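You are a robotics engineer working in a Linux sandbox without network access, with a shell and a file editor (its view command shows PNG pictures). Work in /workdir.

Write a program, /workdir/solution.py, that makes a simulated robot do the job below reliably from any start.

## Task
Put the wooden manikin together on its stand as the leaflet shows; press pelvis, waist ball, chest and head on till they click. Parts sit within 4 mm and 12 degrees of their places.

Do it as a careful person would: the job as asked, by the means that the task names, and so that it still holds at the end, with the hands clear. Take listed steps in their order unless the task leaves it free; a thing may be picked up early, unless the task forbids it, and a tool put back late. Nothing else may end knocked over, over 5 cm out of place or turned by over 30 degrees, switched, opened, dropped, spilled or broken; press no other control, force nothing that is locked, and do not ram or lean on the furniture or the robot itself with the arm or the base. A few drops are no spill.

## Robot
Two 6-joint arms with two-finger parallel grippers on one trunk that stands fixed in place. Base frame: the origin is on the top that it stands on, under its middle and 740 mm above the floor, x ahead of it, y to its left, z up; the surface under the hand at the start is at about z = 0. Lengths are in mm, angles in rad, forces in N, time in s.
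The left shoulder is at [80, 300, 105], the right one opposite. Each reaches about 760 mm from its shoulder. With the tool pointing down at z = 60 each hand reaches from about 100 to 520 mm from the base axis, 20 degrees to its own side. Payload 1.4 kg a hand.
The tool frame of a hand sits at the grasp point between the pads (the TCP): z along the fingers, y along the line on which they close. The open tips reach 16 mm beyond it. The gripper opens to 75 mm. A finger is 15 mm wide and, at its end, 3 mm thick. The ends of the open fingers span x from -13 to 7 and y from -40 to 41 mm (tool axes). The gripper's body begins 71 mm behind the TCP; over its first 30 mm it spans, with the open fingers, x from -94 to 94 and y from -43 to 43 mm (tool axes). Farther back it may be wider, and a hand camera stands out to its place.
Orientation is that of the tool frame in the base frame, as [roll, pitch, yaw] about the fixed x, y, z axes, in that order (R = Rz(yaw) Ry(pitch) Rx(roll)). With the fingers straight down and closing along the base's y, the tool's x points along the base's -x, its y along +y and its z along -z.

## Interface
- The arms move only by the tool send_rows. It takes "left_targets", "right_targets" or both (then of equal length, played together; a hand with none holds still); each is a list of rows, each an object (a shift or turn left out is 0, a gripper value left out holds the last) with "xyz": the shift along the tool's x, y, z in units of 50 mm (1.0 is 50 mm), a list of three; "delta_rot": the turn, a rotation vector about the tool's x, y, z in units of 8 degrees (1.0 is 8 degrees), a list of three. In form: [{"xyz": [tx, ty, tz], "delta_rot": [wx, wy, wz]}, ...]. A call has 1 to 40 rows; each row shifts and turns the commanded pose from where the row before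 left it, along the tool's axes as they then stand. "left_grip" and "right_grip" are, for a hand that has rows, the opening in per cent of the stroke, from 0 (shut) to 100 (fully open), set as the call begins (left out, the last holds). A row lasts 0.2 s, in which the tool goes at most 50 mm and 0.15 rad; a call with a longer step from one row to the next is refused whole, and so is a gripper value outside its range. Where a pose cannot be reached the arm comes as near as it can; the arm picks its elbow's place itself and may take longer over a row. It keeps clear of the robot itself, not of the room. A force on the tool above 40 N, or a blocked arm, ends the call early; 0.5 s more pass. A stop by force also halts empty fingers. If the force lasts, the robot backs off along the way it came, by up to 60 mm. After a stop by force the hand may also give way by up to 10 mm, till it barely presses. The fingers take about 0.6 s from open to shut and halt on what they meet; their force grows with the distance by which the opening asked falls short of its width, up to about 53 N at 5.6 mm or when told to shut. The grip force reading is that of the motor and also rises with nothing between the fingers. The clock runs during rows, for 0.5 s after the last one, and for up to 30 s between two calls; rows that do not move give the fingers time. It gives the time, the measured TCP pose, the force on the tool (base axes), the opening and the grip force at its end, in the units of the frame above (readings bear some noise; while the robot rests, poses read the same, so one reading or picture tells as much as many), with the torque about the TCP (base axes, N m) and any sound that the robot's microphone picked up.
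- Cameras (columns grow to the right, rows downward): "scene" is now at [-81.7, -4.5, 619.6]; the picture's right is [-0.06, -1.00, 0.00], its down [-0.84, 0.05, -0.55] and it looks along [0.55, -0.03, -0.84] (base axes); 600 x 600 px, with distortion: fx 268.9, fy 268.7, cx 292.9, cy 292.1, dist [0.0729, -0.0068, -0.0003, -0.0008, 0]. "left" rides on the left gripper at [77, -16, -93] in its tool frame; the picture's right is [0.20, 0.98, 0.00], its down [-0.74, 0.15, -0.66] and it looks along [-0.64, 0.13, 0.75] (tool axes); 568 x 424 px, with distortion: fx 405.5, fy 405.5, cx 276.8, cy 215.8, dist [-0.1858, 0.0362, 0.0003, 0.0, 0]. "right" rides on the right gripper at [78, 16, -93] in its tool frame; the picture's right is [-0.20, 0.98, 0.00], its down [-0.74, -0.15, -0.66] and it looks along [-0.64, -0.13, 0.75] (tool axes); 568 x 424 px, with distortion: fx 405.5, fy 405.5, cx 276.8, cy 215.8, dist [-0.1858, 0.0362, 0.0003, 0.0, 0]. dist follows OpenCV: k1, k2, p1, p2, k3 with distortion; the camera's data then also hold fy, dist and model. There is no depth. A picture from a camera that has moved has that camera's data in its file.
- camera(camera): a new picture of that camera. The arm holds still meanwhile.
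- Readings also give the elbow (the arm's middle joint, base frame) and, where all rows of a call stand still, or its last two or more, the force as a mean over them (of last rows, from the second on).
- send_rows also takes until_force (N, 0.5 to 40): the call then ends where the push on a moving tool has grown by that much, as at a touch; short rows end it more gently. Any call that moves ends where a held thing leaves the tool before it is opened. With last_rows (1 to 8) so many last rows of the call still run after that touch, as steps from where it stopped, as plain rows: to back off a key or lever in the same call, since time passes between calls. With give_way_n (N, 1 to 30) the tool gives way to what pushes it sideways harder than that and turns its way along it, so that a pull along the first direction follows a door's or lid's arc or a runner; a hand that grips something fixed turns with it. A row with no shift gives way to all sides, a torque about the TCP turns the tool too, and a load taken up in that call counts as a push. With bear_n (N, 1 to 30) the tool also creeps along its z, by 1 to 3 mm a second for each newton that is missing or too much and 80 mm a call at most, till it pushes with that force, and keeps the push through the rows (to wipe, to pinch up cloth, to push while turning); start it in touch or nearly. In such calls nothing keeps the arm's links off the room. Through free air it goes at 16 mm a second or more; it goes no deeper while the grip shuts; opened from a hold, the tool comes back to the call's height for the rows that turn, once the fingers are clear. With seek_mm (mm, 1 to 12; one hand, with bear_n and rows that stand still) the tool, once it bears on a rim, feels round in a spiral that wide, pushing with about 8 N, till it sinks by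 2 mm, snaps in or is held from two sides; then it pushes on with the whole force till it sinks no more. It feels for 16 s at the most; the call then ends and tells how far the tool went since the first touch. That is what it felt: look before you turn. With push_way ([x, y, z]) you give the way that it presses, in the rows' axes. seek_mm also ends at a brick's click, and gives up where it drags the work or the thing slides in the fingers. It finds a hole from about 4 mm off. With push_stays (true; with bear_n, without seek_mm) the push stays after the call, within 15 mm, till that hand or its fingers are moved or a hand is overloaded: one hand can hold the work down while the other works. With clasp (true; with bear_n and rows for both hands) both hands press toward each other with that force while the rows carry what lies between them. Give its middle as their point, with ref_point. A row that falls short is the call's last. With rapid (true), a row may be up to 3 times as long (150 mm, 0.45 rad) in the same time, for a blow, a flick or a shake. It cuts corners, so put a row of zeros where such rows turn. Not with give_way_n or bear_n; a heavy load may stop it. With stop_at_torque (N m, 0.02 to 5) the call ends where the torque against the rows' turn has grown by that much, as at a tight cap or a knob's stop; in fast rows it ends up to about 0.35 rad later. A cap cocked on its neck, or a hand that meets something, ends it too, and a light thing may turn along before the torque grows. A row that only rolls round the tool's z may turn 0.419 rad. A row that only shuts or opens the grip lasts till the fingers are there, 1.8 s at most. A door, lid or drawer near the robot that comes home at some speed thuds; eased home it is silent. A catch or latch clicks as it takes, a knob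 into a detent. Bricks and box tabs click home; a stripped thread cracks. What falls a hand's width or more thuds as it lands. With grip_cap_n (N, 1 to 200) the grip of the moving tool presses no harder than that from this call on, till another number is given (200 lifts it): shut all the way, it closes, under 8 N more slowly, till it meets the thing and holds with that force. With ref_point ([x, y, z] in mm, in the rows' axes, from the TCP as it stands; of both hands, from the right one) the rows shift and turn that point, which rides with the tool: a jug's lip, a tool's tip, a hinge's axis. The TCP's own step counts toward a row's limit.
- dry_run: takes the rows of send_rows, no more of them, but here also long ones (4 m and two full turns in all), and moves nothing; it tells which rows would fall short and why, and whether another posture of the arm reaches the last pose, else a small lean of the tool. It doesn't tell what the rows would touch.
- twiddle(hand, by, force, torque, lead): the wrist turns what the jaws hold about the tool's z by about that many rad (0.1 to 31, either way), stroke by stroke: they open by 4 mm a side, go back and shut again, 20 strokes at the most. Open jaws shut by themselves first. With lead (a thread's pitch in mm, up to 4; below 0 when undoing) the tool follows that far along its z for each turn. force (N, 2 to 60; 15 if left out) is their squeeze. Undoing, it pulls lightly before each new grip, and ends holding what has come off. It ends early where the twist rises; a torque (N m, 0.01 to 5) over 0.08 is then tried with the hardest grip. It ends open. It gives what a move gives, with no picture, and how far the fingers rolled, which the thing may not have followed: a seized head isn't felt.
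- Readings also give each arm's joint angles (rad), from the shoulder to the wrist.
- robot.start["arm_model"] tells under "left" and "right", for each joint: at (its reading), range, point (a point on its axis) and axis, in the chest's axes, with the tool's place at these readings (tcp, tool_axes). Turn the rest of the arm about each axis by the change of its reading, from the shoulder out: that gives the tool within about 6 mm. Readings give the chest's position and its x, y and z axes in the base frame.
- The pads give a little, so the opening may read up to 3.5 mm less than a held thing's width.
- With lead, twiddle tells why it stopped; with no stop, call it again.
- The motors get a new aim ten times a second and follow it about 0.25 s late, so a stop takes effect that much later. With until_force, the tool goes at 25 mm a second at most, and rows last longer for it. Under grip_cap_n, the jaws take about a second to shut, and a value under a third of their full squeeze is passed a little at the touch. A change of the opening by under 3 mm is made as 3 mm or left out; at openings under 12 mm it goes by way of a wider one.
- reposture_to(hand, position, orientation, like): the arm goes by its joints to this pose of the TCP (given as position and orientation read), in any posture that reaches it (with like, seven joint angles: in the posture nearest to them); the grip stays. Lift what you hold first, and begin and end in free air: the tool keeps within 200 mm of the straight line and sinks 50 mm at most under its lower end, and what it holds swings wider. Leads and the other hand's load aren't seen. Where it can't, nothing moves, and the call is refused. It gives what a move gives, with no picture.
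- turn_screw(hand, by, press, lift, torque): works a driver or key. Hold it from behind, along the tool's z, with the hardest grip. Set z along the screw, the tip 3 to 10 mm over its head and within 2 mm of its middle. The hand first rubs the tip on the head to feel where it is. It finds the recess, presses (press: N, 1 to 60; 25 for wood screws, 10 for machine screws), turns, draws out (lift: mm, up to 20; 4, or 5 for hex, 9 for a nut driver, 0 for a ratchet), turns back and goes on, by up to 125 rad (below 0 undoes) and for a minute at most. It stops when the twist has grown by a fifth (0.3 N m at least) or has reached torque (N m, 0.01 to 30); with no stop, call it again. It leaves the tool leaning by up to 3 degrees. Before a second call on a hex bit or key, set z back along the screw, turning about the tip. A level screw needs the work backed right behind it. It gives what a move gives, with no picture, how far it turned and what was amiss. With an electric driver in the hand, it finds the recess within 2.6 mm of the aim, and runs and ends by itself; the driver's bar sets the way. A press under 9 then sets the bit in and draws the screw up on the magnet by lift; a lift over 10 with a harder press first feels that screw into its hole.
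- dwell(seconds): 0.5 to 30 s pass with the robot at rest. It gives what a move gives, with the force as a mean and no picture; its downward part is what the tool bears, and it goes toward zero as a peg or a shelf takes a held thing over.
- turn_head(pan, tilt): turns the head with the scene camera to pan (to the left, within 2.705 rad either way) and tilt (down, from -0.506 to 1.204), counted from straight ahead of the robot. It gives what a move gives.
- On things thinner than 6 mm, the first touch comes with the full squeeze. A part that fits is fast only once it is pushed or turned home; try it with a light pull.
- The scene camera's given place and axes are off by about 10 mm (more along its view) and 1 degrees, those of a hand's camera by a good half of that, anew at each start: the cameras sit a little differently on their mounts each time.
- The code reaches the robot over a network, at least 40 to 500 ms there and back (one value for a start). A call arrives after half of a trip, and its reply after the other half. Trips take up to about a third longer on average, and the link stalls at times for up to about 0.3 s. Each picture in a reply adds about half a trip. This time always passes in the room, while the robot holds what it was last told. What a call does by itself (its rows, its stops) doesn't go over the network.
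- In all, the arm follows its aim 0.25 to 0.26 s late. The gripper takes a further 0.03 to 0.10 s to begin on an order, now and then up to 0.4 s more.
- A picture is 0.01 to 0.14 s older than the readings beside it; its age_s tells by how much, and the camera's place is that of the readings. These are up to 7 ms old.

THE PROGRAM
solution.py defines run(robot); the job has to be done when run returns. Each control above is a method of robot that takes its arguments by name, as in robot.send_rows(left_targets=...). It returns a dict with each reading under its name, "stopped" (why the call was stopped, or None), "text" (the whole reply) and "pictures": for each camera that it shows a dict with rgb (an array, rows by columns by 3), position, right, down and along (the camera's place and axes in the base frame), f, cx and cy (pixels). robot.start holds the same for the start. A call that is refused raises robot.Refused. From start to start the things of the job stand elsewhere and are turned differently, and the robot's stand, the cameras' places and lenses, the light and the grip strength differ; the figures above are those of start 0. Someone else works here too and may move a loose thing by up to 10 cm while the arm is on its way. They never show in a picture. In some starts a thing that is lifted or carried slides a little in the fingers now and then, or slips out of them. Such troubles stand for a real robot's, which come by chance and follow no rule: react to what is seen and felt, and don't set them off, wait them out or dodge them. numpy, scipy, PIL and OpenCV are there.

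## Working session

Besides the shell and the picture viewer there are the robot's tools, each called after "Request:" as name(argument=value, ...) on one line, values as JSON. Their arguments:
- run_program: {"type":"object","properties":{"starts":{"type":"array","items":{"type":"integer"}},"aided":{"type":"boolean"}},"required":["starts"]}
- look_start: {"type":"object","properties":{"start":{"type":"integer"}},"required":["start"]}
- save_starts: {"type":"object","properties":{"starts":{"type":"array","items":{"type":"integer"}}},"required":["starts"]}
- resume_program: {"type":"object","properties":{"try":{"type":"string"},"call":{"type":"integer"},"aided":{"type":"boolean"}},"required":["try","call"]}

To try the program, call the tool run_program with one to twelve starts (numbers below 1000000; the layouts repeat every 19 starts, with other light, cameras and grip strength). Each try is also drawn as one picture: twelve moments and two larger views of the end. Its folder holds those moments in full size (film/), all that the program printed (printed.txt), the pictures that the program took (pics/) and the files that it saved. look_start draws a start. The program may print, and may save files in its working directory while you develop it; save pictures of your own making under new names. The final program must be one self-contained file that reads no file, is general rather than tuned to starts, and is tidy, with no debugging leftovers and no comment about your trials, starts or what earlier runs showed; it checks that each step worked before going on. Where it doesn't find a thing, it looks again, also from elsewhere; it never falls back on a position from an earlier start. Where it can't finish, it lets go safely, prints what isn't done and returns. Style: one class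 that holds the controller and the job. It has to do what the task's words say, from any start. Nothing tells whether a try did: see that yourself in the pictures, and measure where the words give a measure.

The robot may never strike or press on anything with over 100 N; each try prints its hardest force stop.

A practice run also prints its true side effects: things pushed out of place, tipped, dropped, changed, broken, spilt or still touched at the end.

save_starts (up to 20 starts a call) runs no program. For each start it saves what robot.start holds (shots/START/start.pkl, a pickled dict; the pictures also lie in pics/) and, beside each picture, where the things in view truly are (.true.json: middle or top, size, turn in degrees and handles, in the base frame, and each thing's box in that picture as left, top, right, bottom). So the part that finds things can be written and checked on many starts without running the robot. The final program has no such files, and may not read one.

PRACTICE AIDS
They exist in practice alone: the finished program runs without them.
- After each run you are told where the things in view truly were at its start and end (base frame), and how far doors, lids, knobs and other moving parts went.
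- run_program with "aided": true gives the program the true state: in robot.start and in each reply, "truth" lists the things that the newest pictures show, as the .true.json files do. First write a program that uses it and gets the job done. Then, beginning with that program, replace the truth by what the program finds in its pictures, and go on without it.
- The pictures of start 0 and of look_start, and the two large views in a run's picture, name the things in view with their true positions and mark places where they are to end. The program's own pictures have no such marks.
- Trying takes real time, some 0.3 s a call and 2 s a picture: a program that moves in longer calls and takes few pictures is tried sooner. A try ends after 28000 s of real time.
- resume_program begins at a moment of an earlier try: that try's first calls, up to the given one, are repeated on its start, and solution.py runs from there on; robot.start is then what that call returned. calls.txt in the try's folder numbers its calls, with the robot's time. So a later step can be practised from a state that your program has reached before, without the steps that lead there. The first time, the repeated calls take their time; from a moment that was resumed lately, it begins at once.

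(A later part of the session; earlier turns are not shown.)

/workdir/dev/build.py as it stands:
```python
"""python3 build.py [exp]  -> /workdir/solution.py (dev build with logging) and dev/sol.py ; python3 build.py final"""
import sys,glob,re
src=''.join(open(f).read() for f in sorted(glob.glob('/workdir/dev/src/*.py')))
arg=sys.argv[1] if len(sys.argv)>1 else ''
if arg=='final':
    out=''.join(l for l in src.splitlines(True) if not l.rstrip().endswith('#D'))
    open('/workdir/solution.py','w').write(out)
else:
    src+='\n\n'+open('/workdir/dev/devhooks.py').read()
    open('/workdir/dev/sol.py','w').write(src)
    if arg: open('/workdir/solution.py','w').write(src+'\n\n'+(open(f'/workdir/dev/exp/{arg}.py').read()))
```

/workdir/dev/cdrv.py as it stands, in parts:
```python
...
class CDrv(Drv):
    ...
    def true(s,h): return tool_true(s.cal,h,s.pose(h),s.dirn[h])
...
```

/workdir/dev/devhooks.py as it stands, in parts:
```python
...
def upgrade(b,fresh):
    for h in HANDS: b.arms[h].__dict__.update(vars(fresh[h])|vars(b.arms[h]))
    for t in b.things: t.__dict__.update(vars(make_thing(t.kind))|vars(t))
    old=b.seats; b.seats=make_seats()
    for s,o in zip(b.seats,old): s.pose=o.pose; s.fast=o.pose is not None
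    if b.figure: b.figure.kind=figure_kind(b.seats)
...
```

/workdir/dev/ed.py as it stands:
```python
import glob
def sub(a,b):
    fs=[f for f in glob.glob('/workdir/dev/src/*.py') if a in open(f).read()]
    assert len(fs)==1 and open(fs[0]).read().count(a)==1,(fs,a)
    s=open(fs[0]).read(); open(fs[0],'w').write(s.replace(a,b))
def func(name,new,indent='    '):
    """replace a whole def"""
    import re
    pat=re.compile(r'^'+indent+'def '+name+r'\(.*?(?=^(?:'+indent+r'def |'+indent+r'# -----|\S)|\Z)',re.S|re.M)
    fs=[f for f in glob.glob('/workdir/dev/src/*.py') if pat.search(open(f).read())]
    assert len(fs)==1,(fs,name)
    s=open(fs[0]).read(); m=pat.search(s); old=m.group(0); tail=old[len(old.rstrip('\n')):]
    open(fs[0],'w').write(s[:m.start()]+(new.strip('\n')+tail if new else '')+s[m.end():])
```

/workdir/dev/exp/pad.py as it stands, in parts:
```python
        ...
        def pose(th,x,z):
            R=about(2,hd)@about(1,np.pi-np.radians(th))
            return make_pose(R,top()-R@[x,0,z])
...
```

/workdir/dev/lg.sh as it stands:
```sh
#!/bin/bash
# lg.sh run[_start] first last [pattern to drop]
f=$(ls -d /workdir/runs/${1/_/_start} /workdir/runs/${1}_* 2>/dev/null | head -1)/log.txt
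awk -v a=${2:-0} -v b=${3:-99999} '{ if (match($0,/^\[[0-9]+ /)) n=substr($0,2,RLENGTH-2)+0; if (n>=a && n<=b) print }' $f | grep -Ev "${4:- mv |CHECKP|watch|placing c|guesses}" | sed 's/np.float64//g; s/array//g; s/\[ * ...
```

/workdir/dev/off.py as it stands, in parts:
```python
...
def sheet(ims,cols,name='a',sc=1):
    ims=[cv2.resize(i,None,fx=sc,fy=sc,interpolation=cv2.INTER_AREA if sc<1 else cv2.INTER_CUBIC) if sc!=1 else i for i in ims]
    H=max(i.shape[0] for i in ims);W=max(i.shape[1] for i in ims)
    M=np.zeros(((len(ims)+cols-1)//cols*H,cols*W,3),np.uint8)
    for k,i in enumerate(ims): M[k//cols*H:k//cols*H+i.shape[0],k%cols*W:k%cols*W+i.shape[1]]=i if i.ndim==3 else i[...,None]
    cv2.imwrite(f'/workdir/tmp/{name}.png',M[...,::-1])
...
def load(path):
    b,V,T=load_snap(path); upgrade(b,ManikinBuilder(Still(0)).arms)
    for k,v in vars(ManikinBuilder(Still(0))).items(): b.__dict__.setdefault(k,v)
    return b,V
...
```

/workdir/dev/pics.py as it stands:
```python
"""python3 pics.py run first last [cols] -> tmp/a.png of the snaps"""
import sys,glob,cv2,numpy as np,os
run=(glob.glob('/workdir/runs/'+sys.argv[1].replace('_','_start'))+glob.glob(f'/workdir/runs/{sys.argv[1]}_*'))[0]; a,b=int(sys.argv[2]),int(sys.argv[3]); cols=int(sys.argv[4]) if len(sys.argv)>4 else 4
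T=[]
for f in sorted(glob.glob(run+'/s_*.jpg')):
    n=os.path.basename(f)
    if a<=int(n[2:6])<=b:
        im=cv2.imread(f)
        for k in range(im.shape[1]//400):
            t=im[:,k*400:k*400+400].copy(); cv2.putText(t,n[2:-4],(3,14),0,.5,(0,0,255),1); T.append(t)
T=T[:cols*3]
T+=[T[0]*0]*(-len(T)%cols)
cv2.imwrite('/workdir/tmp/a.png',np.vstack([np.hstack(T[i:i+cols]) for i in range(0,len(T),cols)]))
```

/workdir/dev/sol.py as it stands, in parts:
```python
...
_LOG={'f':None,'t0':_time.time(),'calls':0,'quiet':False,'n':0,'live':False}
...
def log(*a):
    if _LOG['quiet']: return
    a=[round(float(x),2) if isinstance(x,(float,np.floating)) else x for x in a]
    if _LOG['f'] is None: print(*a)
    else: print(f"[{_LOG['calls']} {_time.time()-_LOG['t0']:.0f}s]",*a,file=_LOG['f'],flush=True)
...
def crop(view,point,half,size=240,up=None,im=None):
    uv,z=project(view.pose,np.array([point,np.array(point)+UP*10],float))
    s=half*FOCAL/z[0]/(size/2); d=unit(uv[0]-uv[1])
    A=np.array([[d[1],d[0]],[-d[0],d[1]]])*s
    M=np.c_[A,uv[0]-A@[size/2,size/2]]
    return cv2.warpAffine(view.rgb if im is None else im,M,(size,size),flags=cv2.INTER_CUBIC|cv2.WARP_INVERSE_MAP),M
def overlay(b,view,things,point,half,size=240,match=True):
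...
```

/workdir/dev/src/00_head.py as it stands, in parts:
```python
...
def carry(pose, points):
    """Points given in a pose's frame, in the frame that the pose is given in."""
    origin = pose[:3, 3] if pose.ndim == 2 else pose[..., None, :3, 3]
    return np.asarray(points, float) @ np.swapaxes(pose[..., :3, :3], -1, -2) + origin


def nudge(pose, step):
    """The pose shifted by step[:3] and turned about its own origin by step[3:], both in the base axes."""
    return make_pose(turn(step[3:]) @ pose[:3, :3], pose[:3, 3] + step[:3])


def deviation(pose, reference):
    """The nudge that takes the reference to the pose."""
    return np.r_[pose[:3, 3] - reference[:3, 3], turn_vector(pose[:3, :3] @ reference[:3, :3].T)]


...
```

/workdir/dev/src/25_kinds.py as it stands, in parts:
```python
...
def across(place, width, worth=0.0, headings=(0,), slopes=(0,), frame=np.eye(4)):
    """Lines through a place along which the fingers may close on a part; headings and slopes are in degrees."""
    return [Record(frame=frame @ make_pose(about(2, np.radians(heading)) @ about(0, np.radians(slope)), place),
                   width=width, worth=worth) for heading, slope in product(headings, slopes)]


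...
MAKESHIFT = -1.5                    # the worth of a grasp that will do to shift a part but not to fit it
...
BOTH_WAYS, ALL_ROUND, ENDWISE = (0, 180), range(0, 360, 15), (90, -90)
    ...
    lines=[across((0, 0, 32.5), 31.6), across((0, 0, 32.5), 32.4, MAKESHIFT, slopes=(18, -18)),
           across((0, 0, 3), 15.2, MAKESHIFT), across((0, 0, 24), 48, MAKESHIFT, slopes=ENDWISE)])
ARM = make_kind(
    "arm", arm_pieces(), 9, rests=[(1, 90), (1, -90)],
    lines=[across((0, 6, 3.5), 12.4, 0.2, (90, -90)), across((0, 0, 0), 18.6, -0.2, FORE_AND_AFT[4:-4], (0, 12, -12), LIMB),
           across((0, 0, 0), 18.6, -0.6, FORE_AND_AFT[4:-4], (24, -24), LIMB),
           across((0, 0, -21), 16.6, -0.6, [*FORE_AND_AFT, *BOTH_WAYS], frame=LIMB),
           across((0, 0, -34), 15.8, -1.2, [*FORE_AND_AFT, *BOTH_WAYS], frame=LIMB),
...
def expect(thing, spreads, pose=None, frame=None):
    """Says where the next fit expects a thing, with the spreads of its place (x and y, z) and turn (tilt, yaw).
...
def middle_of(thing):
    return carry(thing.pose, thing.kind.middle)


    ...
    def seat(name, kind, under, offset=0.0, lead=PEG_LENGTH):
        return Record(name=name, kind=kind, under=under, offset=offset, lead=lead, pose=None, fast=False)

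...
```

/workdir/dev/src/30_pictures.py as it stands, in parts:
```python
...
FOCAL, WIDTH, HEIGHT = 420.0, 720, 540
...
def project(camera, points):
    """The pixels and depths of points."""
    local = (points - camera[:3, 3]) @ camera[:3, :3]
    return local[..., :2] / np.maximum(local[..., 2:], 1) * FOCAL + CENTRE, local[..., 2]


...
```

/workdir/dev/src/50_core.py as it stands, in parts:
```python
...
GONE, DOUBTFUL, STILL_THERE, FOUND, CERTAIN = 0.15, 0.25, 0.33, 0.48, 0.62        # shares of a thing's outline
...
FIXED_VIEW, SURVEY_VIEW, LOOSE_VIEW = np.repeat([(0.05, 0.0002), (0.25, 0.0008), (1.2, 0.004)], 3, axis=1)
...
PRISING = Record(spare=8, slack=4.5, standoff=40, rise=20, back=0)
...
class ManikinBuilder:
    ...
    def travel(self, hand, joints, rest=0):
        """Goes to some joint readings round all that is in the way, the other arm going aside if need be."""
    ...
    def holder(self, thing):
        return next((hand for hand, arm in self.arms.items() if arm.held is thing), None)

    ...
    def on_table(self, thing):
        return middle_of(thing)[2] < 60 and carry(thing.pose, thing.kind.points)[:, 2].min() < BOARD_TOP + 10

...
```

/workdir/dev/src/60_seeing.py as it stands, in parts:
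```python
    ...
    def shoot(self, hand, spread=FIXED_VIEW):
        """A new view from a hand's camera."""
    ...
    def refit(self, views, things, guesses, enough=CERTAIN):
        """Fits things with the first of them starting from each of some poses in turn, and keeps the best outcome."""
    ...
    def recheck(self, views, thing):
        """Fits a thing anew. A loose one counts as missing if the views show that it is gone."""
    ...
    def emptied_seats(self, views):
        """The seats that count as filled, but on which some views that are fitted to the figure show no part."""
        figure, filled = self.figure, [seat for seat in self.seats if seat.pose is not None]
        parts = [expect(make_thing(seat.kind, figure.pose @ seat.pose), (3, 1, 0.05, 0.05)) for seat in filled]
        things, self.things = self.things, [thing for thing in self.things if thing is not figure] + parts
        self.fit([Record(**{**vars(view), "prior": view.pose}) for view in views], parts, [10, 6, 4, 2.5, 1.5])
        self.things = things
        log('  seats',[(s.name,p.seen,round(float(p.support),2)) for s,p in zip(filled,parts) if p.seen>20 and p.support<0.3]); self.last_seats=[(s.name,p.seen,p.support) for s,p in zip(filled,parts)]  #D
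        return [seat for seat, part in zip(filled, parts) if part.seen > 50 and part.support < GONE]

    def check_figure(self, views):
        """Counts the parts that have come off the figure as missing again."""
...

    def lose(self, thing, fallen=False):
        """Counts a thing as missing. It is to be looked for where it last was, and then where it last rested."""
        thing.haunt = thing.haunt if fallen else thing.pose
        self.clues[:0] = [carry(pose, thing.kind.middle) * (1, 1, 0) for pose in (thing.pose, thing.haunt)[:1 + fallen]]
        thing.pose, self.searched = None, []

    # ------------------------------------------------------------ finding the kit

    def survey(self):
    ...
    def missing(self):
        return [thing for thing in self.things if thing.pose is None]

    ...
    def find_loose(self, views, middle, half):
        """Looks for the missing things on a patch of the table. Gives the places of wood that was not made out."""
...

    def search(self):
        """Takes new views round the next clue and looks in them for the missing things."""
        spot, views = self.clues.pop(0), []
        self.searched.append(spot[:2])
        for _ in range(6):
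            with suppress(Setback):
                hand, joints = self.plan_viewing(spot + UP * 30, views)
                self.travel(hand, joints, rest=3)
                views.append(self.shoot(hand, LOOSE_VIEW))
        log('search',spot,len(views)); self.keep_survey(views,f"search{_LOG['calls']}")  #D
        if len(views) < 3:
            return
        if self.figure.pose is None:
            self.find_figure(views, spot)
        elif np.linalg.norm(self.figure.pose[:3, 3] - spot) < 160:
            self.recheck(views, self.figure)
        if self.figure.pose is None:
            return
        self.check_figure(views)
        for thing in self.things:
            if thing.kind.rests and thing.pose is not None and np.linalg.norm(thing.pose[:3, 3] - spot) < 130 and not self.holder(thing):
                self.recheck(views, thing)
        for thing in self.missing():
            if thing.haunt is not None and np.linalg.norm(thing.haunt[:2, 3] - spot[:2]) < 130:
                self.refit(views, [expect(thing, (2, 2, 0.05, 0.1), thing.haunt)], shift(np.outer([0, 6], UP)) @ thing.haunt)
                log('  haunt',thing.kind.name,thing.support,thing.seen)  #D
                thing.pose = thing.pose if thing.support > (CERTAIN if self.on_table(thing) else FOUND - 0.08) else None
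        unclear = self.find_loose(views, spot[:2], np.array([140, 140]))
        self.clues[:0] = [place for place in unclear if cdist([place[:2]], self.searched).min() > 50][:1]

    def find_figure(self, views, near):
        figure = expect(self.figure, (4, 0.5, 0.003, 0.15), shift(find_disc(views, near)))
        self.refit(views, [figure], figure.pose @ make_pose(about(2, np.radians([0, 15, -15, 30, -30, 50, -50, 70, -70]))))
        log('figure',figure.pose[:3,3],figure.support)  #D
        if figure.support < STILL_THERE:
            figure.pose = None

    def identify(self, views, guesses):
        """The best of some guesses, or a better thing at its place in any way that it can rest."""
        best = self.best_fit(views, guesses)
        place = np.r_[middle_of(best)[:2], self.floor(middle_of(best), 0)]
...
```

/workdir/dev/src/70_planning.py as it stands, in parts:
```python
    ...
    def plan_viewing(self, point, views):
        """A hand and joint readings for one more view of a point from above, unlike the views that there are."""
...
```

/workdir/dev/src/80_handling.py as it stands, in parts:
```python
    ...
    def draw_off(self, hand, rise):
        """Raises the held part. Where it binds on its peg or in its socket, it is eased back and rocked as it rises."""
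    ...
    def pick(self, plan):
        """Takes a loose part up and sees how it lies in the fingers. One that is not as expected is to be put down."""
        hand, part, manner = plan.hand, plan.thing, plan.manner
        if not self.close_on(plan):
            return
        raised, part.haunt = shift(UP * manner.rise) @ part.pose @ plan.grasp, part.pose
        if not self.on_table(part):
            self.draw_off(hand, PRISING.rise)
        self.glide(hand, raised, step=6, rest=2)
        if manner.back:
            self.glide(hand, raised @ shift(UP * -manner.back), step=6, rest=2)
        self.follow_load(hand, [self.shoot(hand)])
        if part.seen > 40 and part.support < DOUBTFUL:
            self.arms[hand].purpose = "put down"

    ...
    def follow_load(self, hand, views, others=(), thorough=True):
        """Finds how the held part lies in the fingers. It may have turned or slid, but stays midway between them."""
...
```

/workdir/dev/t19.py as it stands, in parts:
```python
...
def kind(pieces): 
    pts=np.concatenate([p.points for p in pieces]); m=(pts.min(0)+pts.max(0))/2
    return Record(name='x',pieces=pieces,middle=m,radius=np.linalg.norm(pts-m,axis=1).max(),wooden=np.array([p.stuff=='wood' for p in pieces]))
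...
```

```bash
cd /workdir/dev && cat > e1.py <<'EOF'
from ed import *
sub('''        return [seat for seat, part in zip(filled, parts) if part.seen > 50 and part.support < GONE]
''','''        return [seat for number, (seat, part) in enumerate(zip(filled, parts)) if part.seen > 50 and part.support < GONE
                and (seat.kind is ARM or not any(later.fast and later.kind.tight for later in filled[number:]))]
''')
sub('''        """The seats that count as filled, but on which some views that are fitted to the figure show no part."""
''','''        """The filled seats on which some views that are fitted to the figure show no part, less those that a click locks."""
''')
func('lose','''
    def lose(self, thing, fallen=False):
        """Counts a thing as missing. It is to be looked for on the table under it, and then where it last rested."""
        thing.haunt = thing.haunt if fallen else thing.pose
        places = [middle_of(thing) * (1, 1, 0), carry(thing.haunt, thing.kind.middle)]
        self.clues[:0] = places if np.linalg.norm(places[1] - places[0]) > 60 and thing is not self.figure else places[:1]
        thing.pose, self.searched = None, []
''')
func('search','''
    def search(self):
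        """Takes new views round the next clue and looks in them for the missing things."""
        def is_near(pose, distance):
            return pose is not None and np.linalg.norm(pose[:2, 3] - spot[:2]) < distance

        spot, views = self.clues.pop(0), []
        self.searched.append(spot[:2])
        for _ in range(6):
            with suppress(Setback):
                hand, joints = self.plan_viewing(np.r_[spot[:2], max(spot[2], 30)], views)
                self.travel(hand, joints, rest=3)
                views.append(self.shoot(hand, LOOSE_VIEW))
        log('search',spot,len(views)); self.keep_survey(views,f"search{_LOG['calls']}")  #D
        if len(views) < 3:
            return
        if self.figure.pose is None:
            self.find_figure(views, spot)
        elif is_near(self.figure.pose, 160):
            self.recheck(views, self.figure)
        if self.figure.pose is None:
            return
        self.check_figure(views)
        for thing in self.things:
            if thing.kind.rests and is_near(thing.pose, 130) and not self.holder(thing):
                self.recheck(views, thing)
        for thing in self.missing():
            if is_near(thing.haunt, 130):
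                self.find_at_haunt(views, thing)
        unclear = self.find_loose(views, spot[:2], np.array([140, 140]))
        self.clues[:0] = [place for place in unclear if cdist([place[:2]], self.searched).min() > 50][:1]

    def find_at_haunt(self, views, thing):
        """Looks for a missing thing where it last rested. On a peg or a socket it may have been left askew."""
        expect(thing, (3, 3, 0.1, 0.1), thing.haunt)
        perched = not self.on_table(thing)
        steps = self.chance.normal((0, 0, 6, 0, 0, 0), (2.5, 2.5, 3, 0.1, 0.1, 0.1), (40 * perched, 6))
        self.refit(views, [thing], [thing.haunt, *(nudge(thing.haunt, step) for step in steps)])
        log('  haunt',thing.kind.name,thing.support,thing.seen,deviation(thing.pose,thing.haunt)*[1,1,1,57,57,57])  #D
        if thing.support < (FOUND - 0.08 if perched else CERTAIN):
            thing.pose = None
''')
EOF
python3 e1.py; python3 build.py main; cat > t43.py <<'EOF'
from off import *
b,V=load('/workdir/runs/039_start54/v_search555.pkl')
b.recheck(V,b.figure); t=b.missing()[0]
for k in range(3):
    t0=time.time(); b.find_at_haunt(V,t); print(time.time()-t0)
sheet([overlay(b,v,[t,b.figure],carry(t.haunt,ARM.middle),90,250) for v in V],6)
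EOF
./r t43.py
```

```text
recheck stand [ 0.14  1.06  0.41 -0.04  0.23  0.29] 0.7 1620
    guesses [0.21 0.21 0.44 0.15 0.22 0.28 0.26 0.15 0.22 0.21 0.29 0.22 0.39 0.22 0.22 0.28 0.16 0.4  0.19 0.29 0.19 0.29 0.26 0.49 0.14 0.36 0.51 0.1  0.13 0.15 0.17 0.16 0.14 0.19 0.19 0.15 0.25 0.16 0.28 0.23 0.2 ]
  haunt arm 0.51 210 [ -1.87   1.72  10.25 -12.31   2.6    0.09]
6.133081436157227
    guesses [0.21 0.16 0.19 0.42 0.06 0.17 0.07 0.17 0.29 0.09 0.2  0.17 0.12 0.23 0.27 0.06 0.05 0.15 0.29 0.26 0.11 0.16 0.17 0.28 0.11 0.06 0.21 0.38 0.3  0.15 0.09 0.12 0.26 0.32 0.2  0.26 0.07 0.08 0.15 0.19 0.16]
  haunt arm 0.42 239 [-0.39  1.29  9.37 -9.88  1.53  5.95]
5.802045583724976
    guesses [0.21 0.2  0.16 0.22 0.27 0.19 0.21 0.16 0.2  0.41 0.22 0.17 0.25 0.15 0.19 0.25 0.21 0.2  0.18 0.17 0.28 0.2  0.51 0.15 0.28 0.12 0.06 0.53 0.05 0.07 0.29 0.16 0.24 0.13 0.18 0.38 0.18 0.22 0.18 0.05 0.15]
  haunt arm 0.53 150 [ -3.23   1.23   9.84 -12.29   2.66  -2.54]
6.916952848434448
```

View /workdir/tmp/a.png

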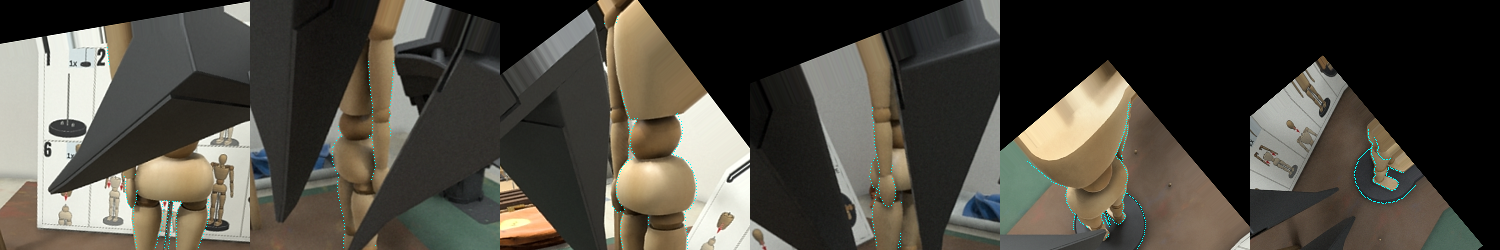

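```bash
cd /workdir/dev && cat > e1.py <<'EOF'
from ed import *
func('lose','''
    def lose(self, thing, fallen=False):
        """Counts a thing as missing. It is to be looked for where it last rested, and on the table under it."""
        thing.haunt = thing.haunt if fallen else thing.pose
        rest, below = carry(thing.haunt, thing.kind.middle), middle_of(thing) * (1, 1, 0)
        if thing is self.figure or np.linalg.norm(rest - below) < 60:
            self.clues[:0] = [below]
        else:
            self.clues[:0] = [below, rest] if fallen else [rest, below]
        thing.pose, self.searched = None, []
''')
sub('''        log('  haunt',''','''        self.refit(views, [thing], [thing.pose])
        log('  haunt',''')
EOF
python3 e1.py; sed -i 's/^    for t in b.things: t.__dict__.update(vars(make_thing(t.kind))|vars(t))/&\n    for a in b.arms.values():\n        if a.held and a.pinched is None: a.pinched=carry(inverse(a.grasp),PINCH)/' devhooks.py; python3 build.py main; echo /workdir/runs/039_start54/ck_0492.pkl > resume.txt
```

```text
(no output)
```

Request:
resume_program(try="039_start54", call=492)

```text
start 54: the program ran to its end; ended at 1292 s after 93 calls; force stops 0; side effects: none; picture: runs/041_start54/film.png
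truly, at the start (base frame, mm): manikin foot middle [465.0, 101.0, 25.0], turned -19.0 degrees; manikin shin middle [165.0, 87.0, 35.0], turned 11.0 degrees; manikin thigh middle [325.0, 77.0, 46.0], turned 144.0 degrees; manikin foot middle [230.0, 254.0, 10.0], turned -65.0 degrees; manikin shin middle [217.0, -48.0, 44.0], turned -102.0 degrees; manikin thigh middle [238.0, 42.0, 46.0], turned -117.0 degrees; manikin arm middle [425.0, 161.0, 88.0], turned 90.0 degrees; manikin arm middle [425.0, -331.0, 88.0], turned -90.0 degrees; manikin pelvis middle [192.0, -233.0, 26.0], turned -157.0 degrees; manikin waist ball middle [229.0, -167.0, 26.0], turned 112.0 degrees; manikin chest middle [465.0, -128.0, 27.0], turned -126.0 degrees; manikin head middle [234.0, -352.0, 22.0], turned 138.0 degrees; folded orange t-shirt middle [335.0, 382.0, 31.0], turned -89.0 degrees; folded orange t-shirt middle [343.0, 387.0, 10.0], turned -91.0 degrees; manikin stand middle [335.0, -90.0, 94.0], turned -90.0 degrees; manikin kit board middle [460.0, -90.0, 72.0], turned -90.0 degrees
truly, at the end (base frame, mm): manikin foot middle [325.0, -71.0, 43.0], turned -90.0 degrees; manikin shin middle [336.0, -71.0, 82.0], turned -37.0 degrees; manikin thigh middle [336.0, -109.0, 142.0], turned -133.0 degrees; manikin foot middle [325.0, -109.0, 43.0], turned -91.0 degrees; manikin shin middle [336.0, -109.0, 82.0], turned -45.0 degrees; manikin thigh middle [336.0, -71.0, 142.0], turned -160.0 degrees; manikin arm middle [337.0, -53.0, 215.0], turned 87.0 degrees; manikin arm middle [334.0, -127.0, 215.0], turned -93.0 degrees; manikin pelvis middle [336.0, -90.0, 188.0], turned 88.0 degrees; manikin waist ball middle [336.0, -90.0, 214.0], turned 78.0 degrees; manikin chest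 middle [336.0, -90.0, 251.0], turned 87.0 degrees; manikin head middle [336.0, -90.0, 296.0], turned -93.0 degrees; folded orange t-shirt middle [335.0, 382.0, 31.0], turned -89.0 degrees; folded orange t-shirt middle [343.0, 387.0, 10.0], turned -91.0 degrees; blue towel middle [329.0, -591.0, 27.0], its own corners [[376.0, -629.0, 7.0], [429.0, -524.0, 9.0], [271.0, -499.0, 7.0], [244.0, -683.0, 50.0]], 24% lying open; white tray middle [370.0, -590.0, 13.0], turned -90.0 degrees
The manikin is put together.
```

```bash
cd /workdir/dev && W=190 ./lg.sh 041_54 492 560 'mv |guesses|CHECK' | head -60; python3 pics.py 041_54 505 524 2
```

```text
[492 0s] resumed /workdir/runs/039_start54/ck_0492.pkl 1088.7 1089.0 [([298.2, -88.1, 268.0], [298.4, -88.4, 268.2]), ([347.4, -193.7, 242.1], [347.3, -193.8, 241.8])]
[492 12s] PLAN arm left fit 9 2.24 [423.11 147.23 144.56] 18.6 [-0.83 27.17 3.86] [0.1 -0.8 -0.6]
[495 25s] recheck arm [0.9 0.33 0.62 0.05 0.15 -1.03] 0.48 88
[498 27s] close 0.35 129 [0. 0. 0. 0. 0. 0.] [-0.86 -0.94 1.4 ]
[500 31s] drawn [-0.85 0.32 16.91 0.11 -0.03 -0.24]
[502 32s] in hand [0.4 2.95 -7.59 22.3 0.12 3.93] 0.52 107 side -0.82
[502 32s] placing costs [1.61 inf] 1.61
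[502 33s] watch 50 [3.37 3.48] [[0.77 0.16 -0.62]] [-0. -0.94 0.34]
[506 51s] in hand [-0.65 -0.5 6.35 -16.06 -2.35 -2.65] 0.72 213 side -0.3 ((0.64), 276, ([-1.4, 0.5, -0.2, 0.1, -0.1, -0.5]))
[506 52s] miss [-5.94 -2.35 -34.39 15.98 1.98 1.77]
[510 58s] in hand [0.35 -2.32 0.24 0.88 0.33 0.03] 0.51 221 side 0.26 ((0.68), 304, ([0.1, -2. , 0.3, 0.1, -0. , 0.3]))
[510 58s] miss [0.18 -0.62 -0.15 -0.75 -0.59 0.29]
[511 61s] down [-0.31 -0.32 8.48] 0
[512 65s] down [-0.04 -0.55 4.44] 0
[513 68s] down [0.55 -0.56 0.27] 0
[515 71s] in hand [0.66 0.18 -0.52 0.12 -0.52 1.58] 0.46 198 side 0.18 ((0.69), 297, ([0.2, 0.3, 0.4, 0.1, 0. , 0. ]))
[515 71s] seated [0.82 -0.45 -0.32]
[520 81s] LEFT left arm [0.16 -0.1 0.34 -2.12 -0.01 -0.87] 0.56 204 False
[520 84s] seats []
[520 86s] PLAN arm right fit 9 4.63 [424.79 -312.48 144.1 ] 18.6 [3.75 28.11 6.42] [-0.34 -0.66 -0.67]
[523 93s] recheck arm [-0.08 -0.37 0.91 -0.08 -0.13 -0.79] 0.61 90
[527 95s] close 0.59 120 [-0.08 -0.61 0.57 0.55 -0.46 -0.18] [0.26 0.73 0.54]
[529 100s] drawn [-0.62 1.71 19.32 0.01 0.04 0.16]
[531 101s] in hand [-0.21 -0.25 -1.72 -3.27 0.97 -0.19] 0.58 92 side 0.22
[531 101s] placing costs [0.89] 0.89
[532 104s] watch 50 [2.9 3.04] [[0.59 -0.44 -0.68]] [0.34 0.94 -0.07]
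[536 115s] in hand [-0.03 -0.27 0.82 2.67 -0.94 0.18] 0.68 207 side 0.19 ((0.72), 461, ([0.9, 1.2, 0. , -0.1, -0.2, -0.1]))
[536 115s] miss [-1.65 2.39 -27.94 -2.57 0.19 -0.28]
[540 122s] in hand [-0.05 -0.63 0.14 0.08 -0.13 -0.84] 0.6 189 side 0.39 ((0.7), 436, ([-0.6, -0.3, -0.1, -0.1, -0.1, 0. ]))
[540 122s] miss [-0.51 0.2 1.43 0.18 -0.39 1.16]
[541 125s] down [-0.57 0.39 10.94] 0
[542 127s] down [-0. 0.27 9.24] 0
[543 129s] down [-0.04 0.03 5.16] 0
[544 131s] down [0.28 -0.04 0.43] 0
[546 135s] in hand [-0.16 0.07 -0.13 0.14 -0.05 0.2 ] 0.59 165 side 0.53 ((0.68), 414, ([0.3, -0.6, -0.1, -0. , -0.1, -0.1]))
[546 135s] seated [-0.4 0.66 0.25]
[551 144s] LEFT right arm [-0.18 0.22 0.63 2.32 0.04 -1.65] 0.59 175 False
[551 148s] seats [('waist ball', 31, 0.25)]
[551 152s] PLAN head right fit 15 0.31 [238.07 -327.5 17.19] 31.6 [-4.89 0. 33.54] [0.98 0. -0.21]
[554 161s] recheck head [0.62 -0.05 0.45 1.26 0.55 -0.74] 0.76 101
[557 163s] close 0.74 124 [0.35 0.45 0.49 -0.5 0.11 0.06] [0.77 1.05 -0.57]
[560 167s] in hand [1.61 1.11 2.01 3.94 -1.5 -1.18] 0.66 100 side 0.59
[560 167s] placing costs [0.33] 0.33
[560 169s] watch 50 [2.3 2.31] [[0.83 -0.54 -0.12]] [0.41 0.88 0.22]
```

```bash
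cd /workdir/dev && cat > e1.py <<'EOF'
from ed import *
sub('''        if not self.on_table(part):
            self.draw_off(hand, PRISING.rise)
''','''        lay = self.on_table(part)
        if not lay:
            self.draw_off(hand, PRISING.rise)
''')
sub('''        self.follow_load(hand, [self.shoot(hand)])
        if part.seen > 40''','''        self.follow_load(hand, [self.shoot(hand)], thorough=lay)
        if part.seen > 40''')
EOF
python3 e1.py; python3 build.py main; sed -n '/def hand_corners/,$p' src/20_solids.py; cat t35.py; ls /workdir/runs/027_start2 /workdir/runs/027_start2/film | head -40; python3 - <<'EOF'
import json,glob
for f in glob.glob('/workdir/shots/2/pics/*scene*.true.json'):
    for t in json.load(open(f))['things']: print(t['name'],t['centre'],t.get('tilt'),t.get('turn'),t.get('box'))
EOF
```

```text
def hand_corners(hand, tools, gaps):
    """The corners of the fingers and those of the rest of the hand, for each tool pose."""
    finger = FINGER_CORNERS + np.multiply.outer(gaps, [(0, 0.5, 0)])
    return (carry(tools, np.concatenate([finger, finger * (1, -1, 1)], -2)),
            carry(tools, PALM_CORNERS * (1, -SIDE[hand], 1)))


def hand_skin(hand, gap):
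    """Points all over a hand, in its tool frame."""
    finger = FINGER_SKIN + (0, gap / 2, 0)
    return np.r_[finger, finger * (1, -1, 1), PALM_SKIN * (1, -SIDE[hand], 1)]


def opening(width, manner):
    """How wide the fingers open round a part. Round a peg they stay over the face that it stands on."""
    return np.minimum(width + np.where(width < THIN, 7, manner.spare), OPEN_GAP)


def hands_room(giver, taking, given_width, taken_width):
    """How near two hands get as one takes a part from the other. The taker's pose is in the giver's tool frame."""
    taker = OTHER[giver]
    coming = carry(taking @ shift(np.outer([0, -14, -30], UP)), hand_skin(taker, opening(taken_width, MEETING)))
    room = hand_distance(giver, coming.reshape(-1, 3), given_width).min()
    if room < 0:
        return room
    return min(room, hand_distance(giver, carry(taking, hand_skin(taker, taken_width)), given_width + 9).min() + 1)


def own_room(hand, links):
    """For each of some postures, how far the open hand is from its own arm's foot and upper arm."""
    steps = np.outer([0, 30, 60, 90], UP)
    points = np.concatenate([carry(links[0], -steps), carry(links[1], steps)], 1)
    distances = hand_distance(hand, carry(inverse(links[-1]), points).reshape(-1, 3), OPEN_GAP).reshape(-1, 8)
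    return np.minimum((distances - np.repeat([57, 40], 4)).min(1), (inverse(links[0]) @ links[4])[:, 0, 3] - 50)


def arm_balls(links):
    """The middles of balls that cover the arm's links, and their radii."""
    middles = np.stack([(links[link] @ np.r_[place, 1])[..., :3] for link, place, _ in ARM_BALLS], -2)
    return middles, np.array([radius for _, _, radius in ARM_BALLS], float)
from t30 import *
b,_=load('/workdir/tmp/lay_2.pkl')
for t in b.things: print(t.kind.name,middle_of(t).round(),t.pose[:3,2].round(2))
for s in b.seats[:-1]:
    seat_it(b,s,next(t for t in b.things if t.kind is s.kind))
t=next(t for t in b.things if t.kind is HEAD)
for m in (PICKING,SQUEEZING):
    T=b.taking_costs(t,m)
    for h in HANDS:
        i,j=np.nonzero(np.isfinite(T[h])); print(m,h,len(i),T[h].min())
        for k in T[h][i,j].argsort()[:4]: print('   ',T[h][i[k],j[k]],HEAD.grasps.widths[i[k]],HEAD.grasps.worth[i[k]],(t.pose@HEAD.spins[j[k]]@HEAD.grasps.poses[i[k]])[:3,2:].T.ravel())
    print(vars(b.plan_part(t,[b.seat_pose(b.seats[-1])],m is SQUEEZING)).get('cost'))
h='right'
tools=((t.pose@HEAD.spins)[None]@HEAD.grasps.poses[:,None]); W=np.repeat(HEAD.grasps.widths,30); wo=np.repeat(HEAD.grasps.worth,30); tools=tools.reshape(-1,4,4)
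for h in HANDS:
    q=b.joints_for(h,tools); e=joint_room(q); hr=b.headroom(h,tools,W+8)
    ok=np.nonzero((e>0)&(hr>-0.5))[0]; print(h,len(tools),(e>0).sum(),len(ok))
    L=b.links(h,q[ok]); own=own_room(h,L); wr=(inverse(L[0])@L[4])[:,0,3]
    cl=b.clearance(h,q[ok],W[ok]+8,b.obstacles(t)); cl2=b.clearance(h,q[ok],W[ok]+8,np.r_[b.obstacles(t),b.link_cover(OTHER[h],PARK)])
    for k in (-cl2).argsort()[:8]: print('  own %.0f wrist %.0f cl %.0f cl2 %.0f ease %.2f hr %.1f'%(own[k],wr[k],cl[k],cl2[k],e[ok[k]],hr[ok[k]]),W[ok[k]],wo[ok[k]].round(1),np.degrees(q[ok[k]]).round(),tools[ok[k],:3,2],tools[ok[k],:3,0])
/workdir/runs/027_start2:
calls.txt
ck_0000.pkl
ck_0056.pkl
ck_0065.pkl
ck_0084.pkl
ck_0096.pkl
ck_0104.pkl
ck_0107.pkl
ck_0119.pkl
ck_0130.pkl
ck_0140.pkl
ck_0150.pkl
ck_0169.pkl
ck_0182.pkl
ck_0191.pkl
ck_0218.pkl
ck_0226.pkl
ck_0298.pkl
ck_0309.pkl
ck_0389.pkl
ck_0399.pkl
ck_0433.pkl
ck_0444.pkl
ck_0477.pkl
ck_0487.pkl
ck_0534.pkl
ck_0544.pkl
ck_0591.pkl
ck_0600.pkl
ck_0628.pkl
film.png
log.txt
printed.txt
s_0059_re.jpg
s_0065_held.jpg
s_0069_held.jpg
s_0073_held.jpg
s_0079_held.jpg
s_0084_left.jpg
manikin foot [263.0, 306.0, 25.0] 0 None [183, 270, 201, 283]
manikin shin [194.0, -77.0, 44.0] 0 None [326, 294, 335, 308]
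manikin thigh [98.0, 47.0, 37.0] 0 None [274, 328, 285, 342]
manikin foot [411.0, 57.0, 25.0] 0 None [278, 232, 292, 244]
manikin shin [178.0, 53.0, 44.0] 0 None [275, 297, 284, 311]
manikin thigh [204.0, 167.0, 46.0] 0 None [230, 284, 243, 301]
manikin arm [375.0, 261.0, 88.0] 3 None [195, 209, 211, 244]
manikin arm [375.0, -231.0, 88.0] 3 None [387, 215, 404, 251]
manikin pelvis [287.0, -107.0, 30.0] 0 None [329, 267, 351, 282]
manikin waist ball [146.0, -149.0, 17.0] 0 None [352, 317, 364, 330]
manikin chest [256.0, -250.0, 27.0] 85 None [380, 274, 408, 297]
manikin head [135.0, -271.0, 13.0] 76 None [398, 323, 417, 339]
folded orange t-shirt [285.0, 482.0, 31.0] 0 None [74, 230, 175, 303]
folded orange t-shirt [293.0, 487.0, 10.0] 0 None [93, 239, 177, 305]
white tray [320.0, -490.0, 13.0] 0 None [427, 225, 551, 324]
blue towel [279.0, -491.0, 27.0] None None [448, 246, 552, 319]ls: cannot access '/workdir/runs/027_start2/film': No such file or directory
```

```bash
cd /workdir/dev && ./r t35.py 2>&1 | tail -26; cat > t44.py <<'EOF'
from off import *
b,V=load('/workdir/runs/027_start2/v_survey.pkl')
ims=[]
for v in V:
    p,d=project(v.pose,np.array([[120,-268,15.]]))
    if d[0]>30 and 0<p[0,0]<WIDTH and 0<p[0,1]<HEIGHT: ims.append(crop(v,(110,-275,25),110,400)[0]); print(v.hand,v.pose[:3,3])
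s=cv2.imread(glob.glob('/workdir/shots/2/pics/*scene.png')[0])[...,::-1]
ims.append(cv2.resize(s[270:420,370:520],(400,400),interpolation=cv2.INTER_CUBIC))
sheet(ims,4)
EOF
./r t44.py
```

```text
chest [ 240. -247.   28.] [-0.68 -0.73  0.09]
head [ 120. -268.   14.] [-0.57  0.78  0.25]
namespace(spare=15, slack=0, standoff=40, rise=30.0, back=0) left 0 inf
namespace(spare=15, slack=0, standoff=40, rise=30.0, back=0) right 0 inf
inf
namespace(spare=8, slack=4.5, standoff=40, rise=9, back=40) left 0 inf
namespace(spare=8, slack=4.5, standoff=40, rise=9, back=40) right 0 inf
inf
left 34410 3733 72
  own 197 wrist 470 cl -5 cl2 -42 ease 1.05 hr 1.3 32.800000000000004 -8.7 [81. 37. 86.  8. 86. 23.] [ 0.09 -0.7  -0.71] [-0.51  0.58 -0.63]
  own 173 wrist 536 cl 12 cl2 -44 ease 0.11 hr 0.1 31.6 -1.2 [75. 64. 32. 59. 67. 33.] [-0.24 -0.41 -0.88] [-0.73  0.67 -0.12]
  own 161 wrist 519 cl 12 cl2 -45 ease 0.47 hr -0.4 31.6 -1.2 [76. 53. 52. 44. 71. 36.] [-0.16 -0.48 -0.86] [-0.75  0.62 -0.21]
  own 204 wrist 500 cl 6 cl2 -47 ease 0.72 hr 1.0 32.800000000000004 -8.7 [79. 45. 67. 30. 80. 25.] [-0.02 -0.57 -0.82] [-0.57  0.68 -0.46]
  own 191 wrist 532 cl 12 cl2 -50 ease 0.19 hr 1.3 32.800000000000004 -8.7 [77. 61. 36. 56. 74. 24.] [-0.14 -0.42 -0.89] [-0.6   0.75 -0.26]
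  own 203 wrist 464 cl -26 cl2 -53 ease 1.10 hr 1.9 31.6 -1.2 [ 85.  36.  89.   7. 102.  35.] [ 0.31 -0.66 -0.68] [-0.61  0.41 -0.68]
  own 215 wrist 530 cl 12 cl2 -54 ease 0.19 hr 1.4 32.800000000000004 -8.7 [77. 60. 37. 57. 76. 42.] [-0.1  -0.39 -0.91] [-0.81  0.56 -0.15]
  own 205 wrist 486 cl -19 cl2 -55 ease 0.88 hr 5.6 32.800000000000004 -8.7 [84. 41. 76. 20. 94. 16.] [ 0.18 -0.61 -0.77] [-0.37  0.68 -0.63]
right 34410 13446 564
  own -27 wrist 167 cl -27 cl2 -27 ease 0.34 hr -0.2 31.6 -1.2 [ 14.  -6. 143.  69.  96.  62.] [-0.45 -0.19 -0.87] [-0.62  0.77  0.16]
  own -27 wrist 151 cl -27 cl2 -27 ease 0.27 hr -0.2 31.6 -1.2 [ 45. -13. 144.  72.  80. -91.] [-0.45 -0.19 -0.87] [ 0.62 -0.77 -0.16]
  own -27 wrist 161 cl -27 cl2 -27 ease 0.33 hr 0.3 31.6 -1.2 [ 20.  -9. 143.  69.  98.  67.] [-0.39 -0.27 -0.88] [-0.67  0.74  0.07]
  own -27 wrist 152 cl -27 cl2 -27 ease 0.29 hr 0.3 31.6 -1.2 [ 53. -12. 144.  71.  83. -84.] [-0.39 -0.27 -0.88] [ 0.67 -0.74 -0.07]
  own -28 wrist 157 cl -28 cl2 -28 ease 0.31 hr 0.6 31.6 -1.2 [ 27. -11. 143.  70. 101.  73.] [-0.32 -0.34 -0.89] [-0.7   0.71 -0.02]
  own -28 wrist 154 cl -28 cl2 -28 ease 0.31 hr 0.6 31.6 -1.2 [ 60. -11. 144.  70.  86. -78.] [-0.32 -0.34 -0.89] [ 0.7  -0.71  0.02]
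  own -29 wrist 154 cl -29 cl2 -29 ease 0.30 hr 0.1 31.6 -1.2 [ 34. -12. 144.  71. 104.  79.] [-0.24 -0.41 -0.88] [-0.73  0.67 -0.12]
  own -29 wrist 157 cl -29 cl2 -29 ease 0.32 hr 0.1 31.6 -1.2 [ 66.  -9. 144.  70.  88. -72.] [-0.24 -0.41 -0.88] [ 0.73 -0.67  0.12]
left [295.2  81.9 325.3]
left [156.2  21.4 379.2]
left [180.5  43.8 392.7]
left [188.   34.9 426.8]
left [147.8  -6.7 397.9]
left [231.5 140.1 473.1]
right [ 183.9 -169.9  370.8]
right [173.  -36.9 384.6]
right [ 269.2 -396.1  340. ]
right [ 183.8 -430.1  337. ]
```

View /workdir/tmp/a.png

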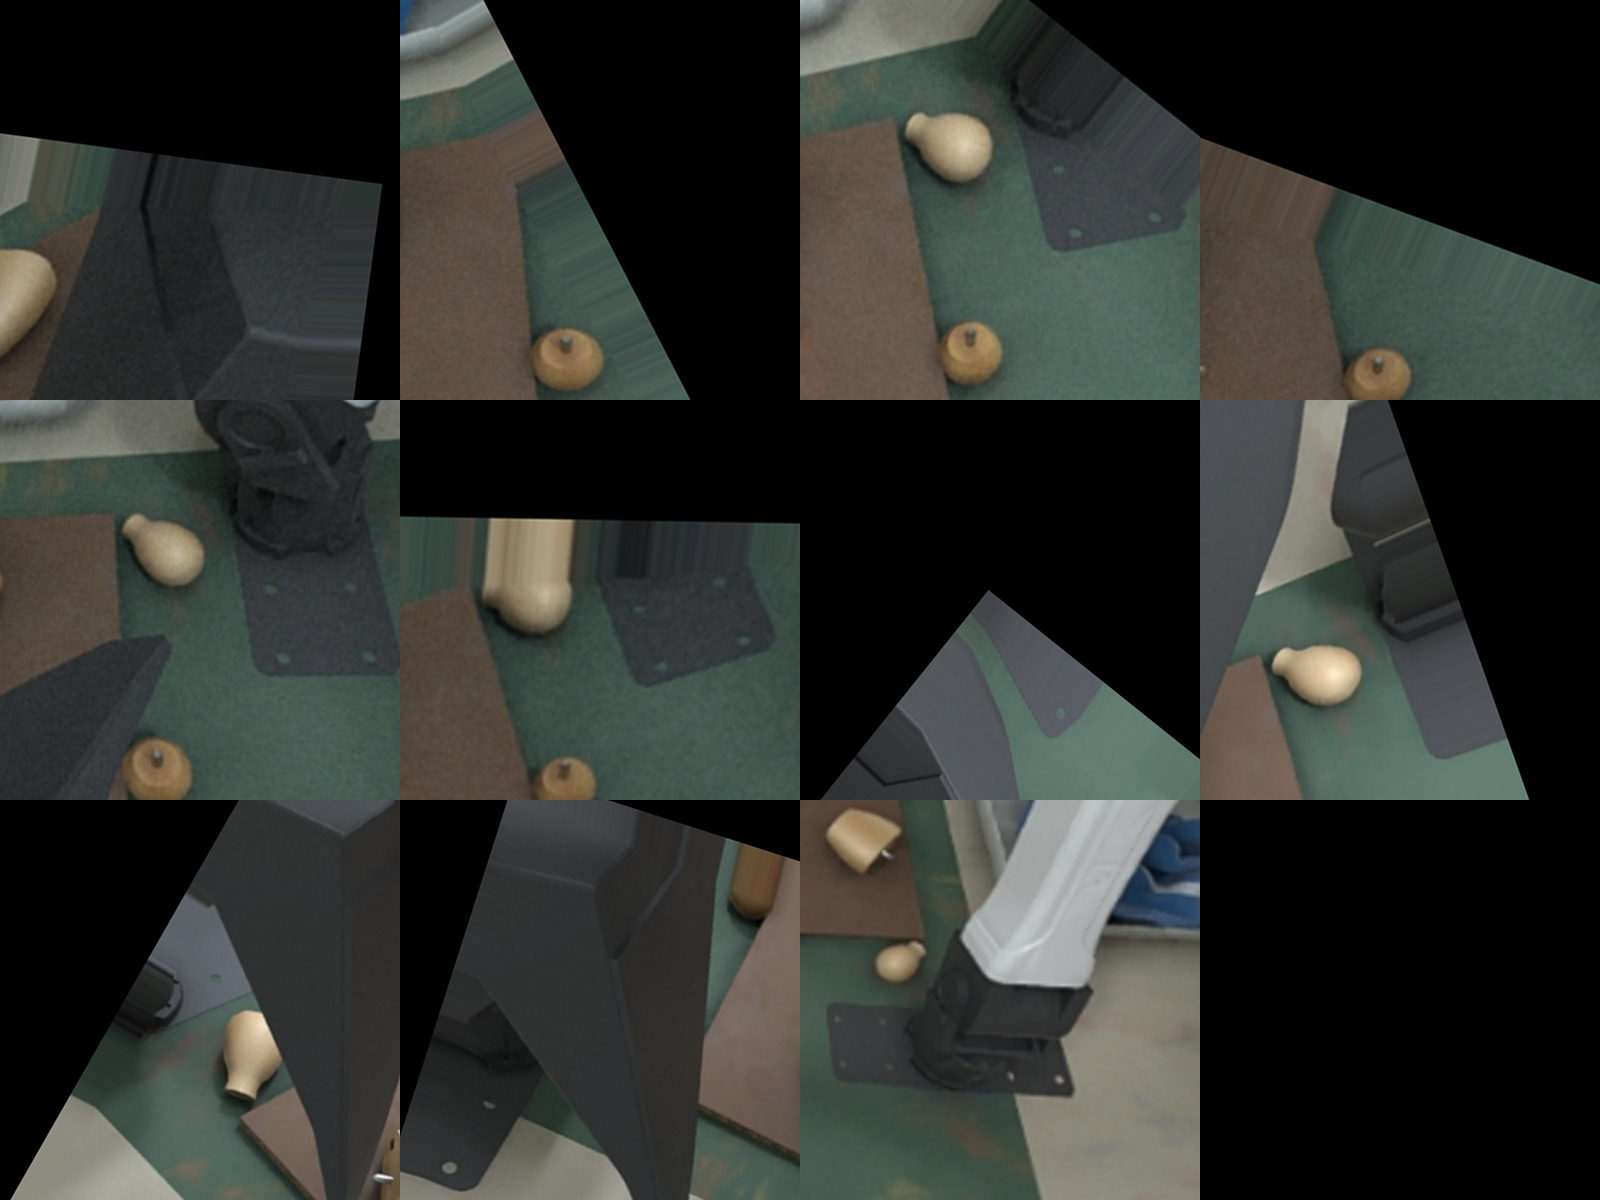

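```bash
cd /workdir/dev && sed -n '/^FINGER/,/^def hand_corners/p' src/20_solids.py | head -60; cat > e1.py <<'EOF'
from ed import *
sub('''across((0, 0, 24), 48, MAKESHIFT, slopes=ENDWISE)])''','''across((0, 0, 24), 50, MAKESHIFT, slopes=(74, -74))])''')
EOF
python3 e1.py; python3 build.py main; sed -i 's/(hr>-0.5)/(hr>-6)/' t35.py; ./r t35.py 2>&1 | tail -25 | grep -v "own [12][0-9][0-9]"
```

```text
FINGER = [finger_piece([(16, -6, 6, 3), (-12, -32, 7, 7)]),
          finger_piece([(-12, -32, 7, 7), (-32, -50, 8, 15), (-65, -50, 9, 27)]),
          finger_piece([(-32, -50, -49, 15), (-52, -95, -49, 22), (-65, -95, -49, 27)])]
PALM = [block((-96, 9), (-43, 43), (-63, -88)),
        loft([(-88, 31), (-190, 31)], at=(-44, 0, 0), corners=8),
        block((-96, -60), (-25, 25), (-88, -114)),
        solid([(x, y + dy, z + dz) for x, y, z in ((-14, 8, -122), (85, 16, -110))
               for dy in (-6, 6) for dz in (-7, 7)]),
        block((70, 103), (2, 32), (-92, -124))]
FINGER_BUNDLE = bundle(FINGER, (0, 1, 3))
PALM_BUNDLE = bundle(PALM, [5] * len(PALM))
FINGER_CORNERS = np.concatenate([piece.points for piece in FINGER])
PALM_CORNERS = np.concatenate([piece.points for piece in PALM])
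HAND_MIDDLE, HAND_HALF = np.array([[3.0], [0.0], [-90.0]]), np.array([[105.0], [68.0], [107.0]])
OPEN_GAP, LEAST_GAP, EMPTY_GAP, AMPLE_ROOM = 75.0, 13.0, 1.5, 12.0
FINGER_SKIN, PALM_SKIN = np.r_[skin(FINGER[:1], 4), skin(FINGER[1:], 10)], skin(PALM, 16)
ARM_BALLS = ([(1, (0, 0, z), 55) for z in (60, 110, 160, 210, 264)] + [(2, (-60, 0, z), 48) for z in (40, 90, 140, 190, 245)]
             + [(3, (0, 0, 40), 46), (3, (0, 0, 74), 46), (3, (-42, 0, 74), 44)])


def hand_distance(hand, points, gap):
    """How far points given in the tool frame are from the hand."""
    x, y, z = points.T
    return np.minimum(distance_to(FINGER_BUNDLE, np.c_[x, np.abs(y) - gap / 2, z]),
                      distance_to(PALM_BUNDLE, np.c_[x, -SIDE[hand] * y, z]))


def hand_room(hand, tool, gap, balls):
    """How far the hand is from some rows of (x, y, z, radius), as long as that is not ample."""
    local = tool[:3, :3].T @ (balls[:, :3] - tool[:3, 3]).T
    near = (np.abs(local - HAND_MIDDLE) - HAND_HALF).max(0) < balls[:, 3] + AMPLE_ROOM
    return (hand_distance(hand, local[:, near].T, gap) - balls[near, 3]).min(initial=AMPLE_ROOM)


def hand_corners(hand, tools, gaps):
head [ 120. -268.   14.] [-0.57  0.78  0.25]
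namespace(spare=15, slack=0, standoff=40, rise=30.0, back=0) left 0 inf
namespace(spare=15, slack=0, standoff=40, rise=30.0, back=0) right 0 inf
inf
namespace(spare=8, slack=4.5, standoff=40, rise=9, back=40) left 0 inf
namespace(spare=8, slack=4.5, standoff=40, rise=9, back=40) right 0 inf
inf
left 34410 3627 398
right 34410 13745 1958
  own -1 wrist 177 cl -1 cl2 -1 ease 0.35 hr -4.0 33.6 -10.2 [ 73.   0. 142.  68. 115.  50.] [ 0.22 -0.62 -0.76] [-0.9  -0.43  0.09]
  own -2 wrist 195 cl -2 cl2 -2 ease 0.35 hr -4.9 33.6 -10.2 [ 70.   9. 139.  68. 112.  42.] [ 0.14 -0.69 -0.71] [-0.84 -0.46  0.29]
  own -4 wrist 195 cl -4 cl2 -4 ease 0.33 hr -4.7 33.6 -10.2 [ 63.   8. 138.  69. 111.  49.] [ 0.04 -0.69 -0.73] [-0.94 -0.26  0.2 ]
  own -5 wrist 191 cl -5 cl2 -5 ease 0.37 hr -4.0 33.6 -10.2 [ 76.   8. 140.  67. 112.  32.] [ 0.21 -0.66 -0.72] [-0.69 -0.62  0.37]
  own -6 wrist 158 cl -6 cl2 -6 ease 0.36 hr -3.6 33.6 -10.2 [ 83.  -6. 146.  67. 118.  54.] [ 0.39 -0.51 -0.76] [-0.81 -0.59 -0.02]
  own -10 wrist 173 cl -10 cl2 -10 ease 0.34 hr -2.8 33.6 -10.2 [ 65.  -3. 142.  68. 113.  56.] [ 0.13 -0.6  -0.79] [-0.97 -0.22  0.01]
  own -15 wrist 175 cl -15 cl2 -15 ease 0.38 hr -4.2 33.6 -10.2 [ 79.   1. 143.  66. 115.  42.] [ 0.3  -0.59 -0.75] [-0.77 -0.62  0.18]
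  own -16 wrist 157 cl -16 cl2 -16 ease 0.34 hr -3.4 33.6 -10.2 [ 76.  -8. 145.  68. 117.  61.] [ 0.32 -0.54 -0.78] [-0.92 -0.38 -0.11]
```

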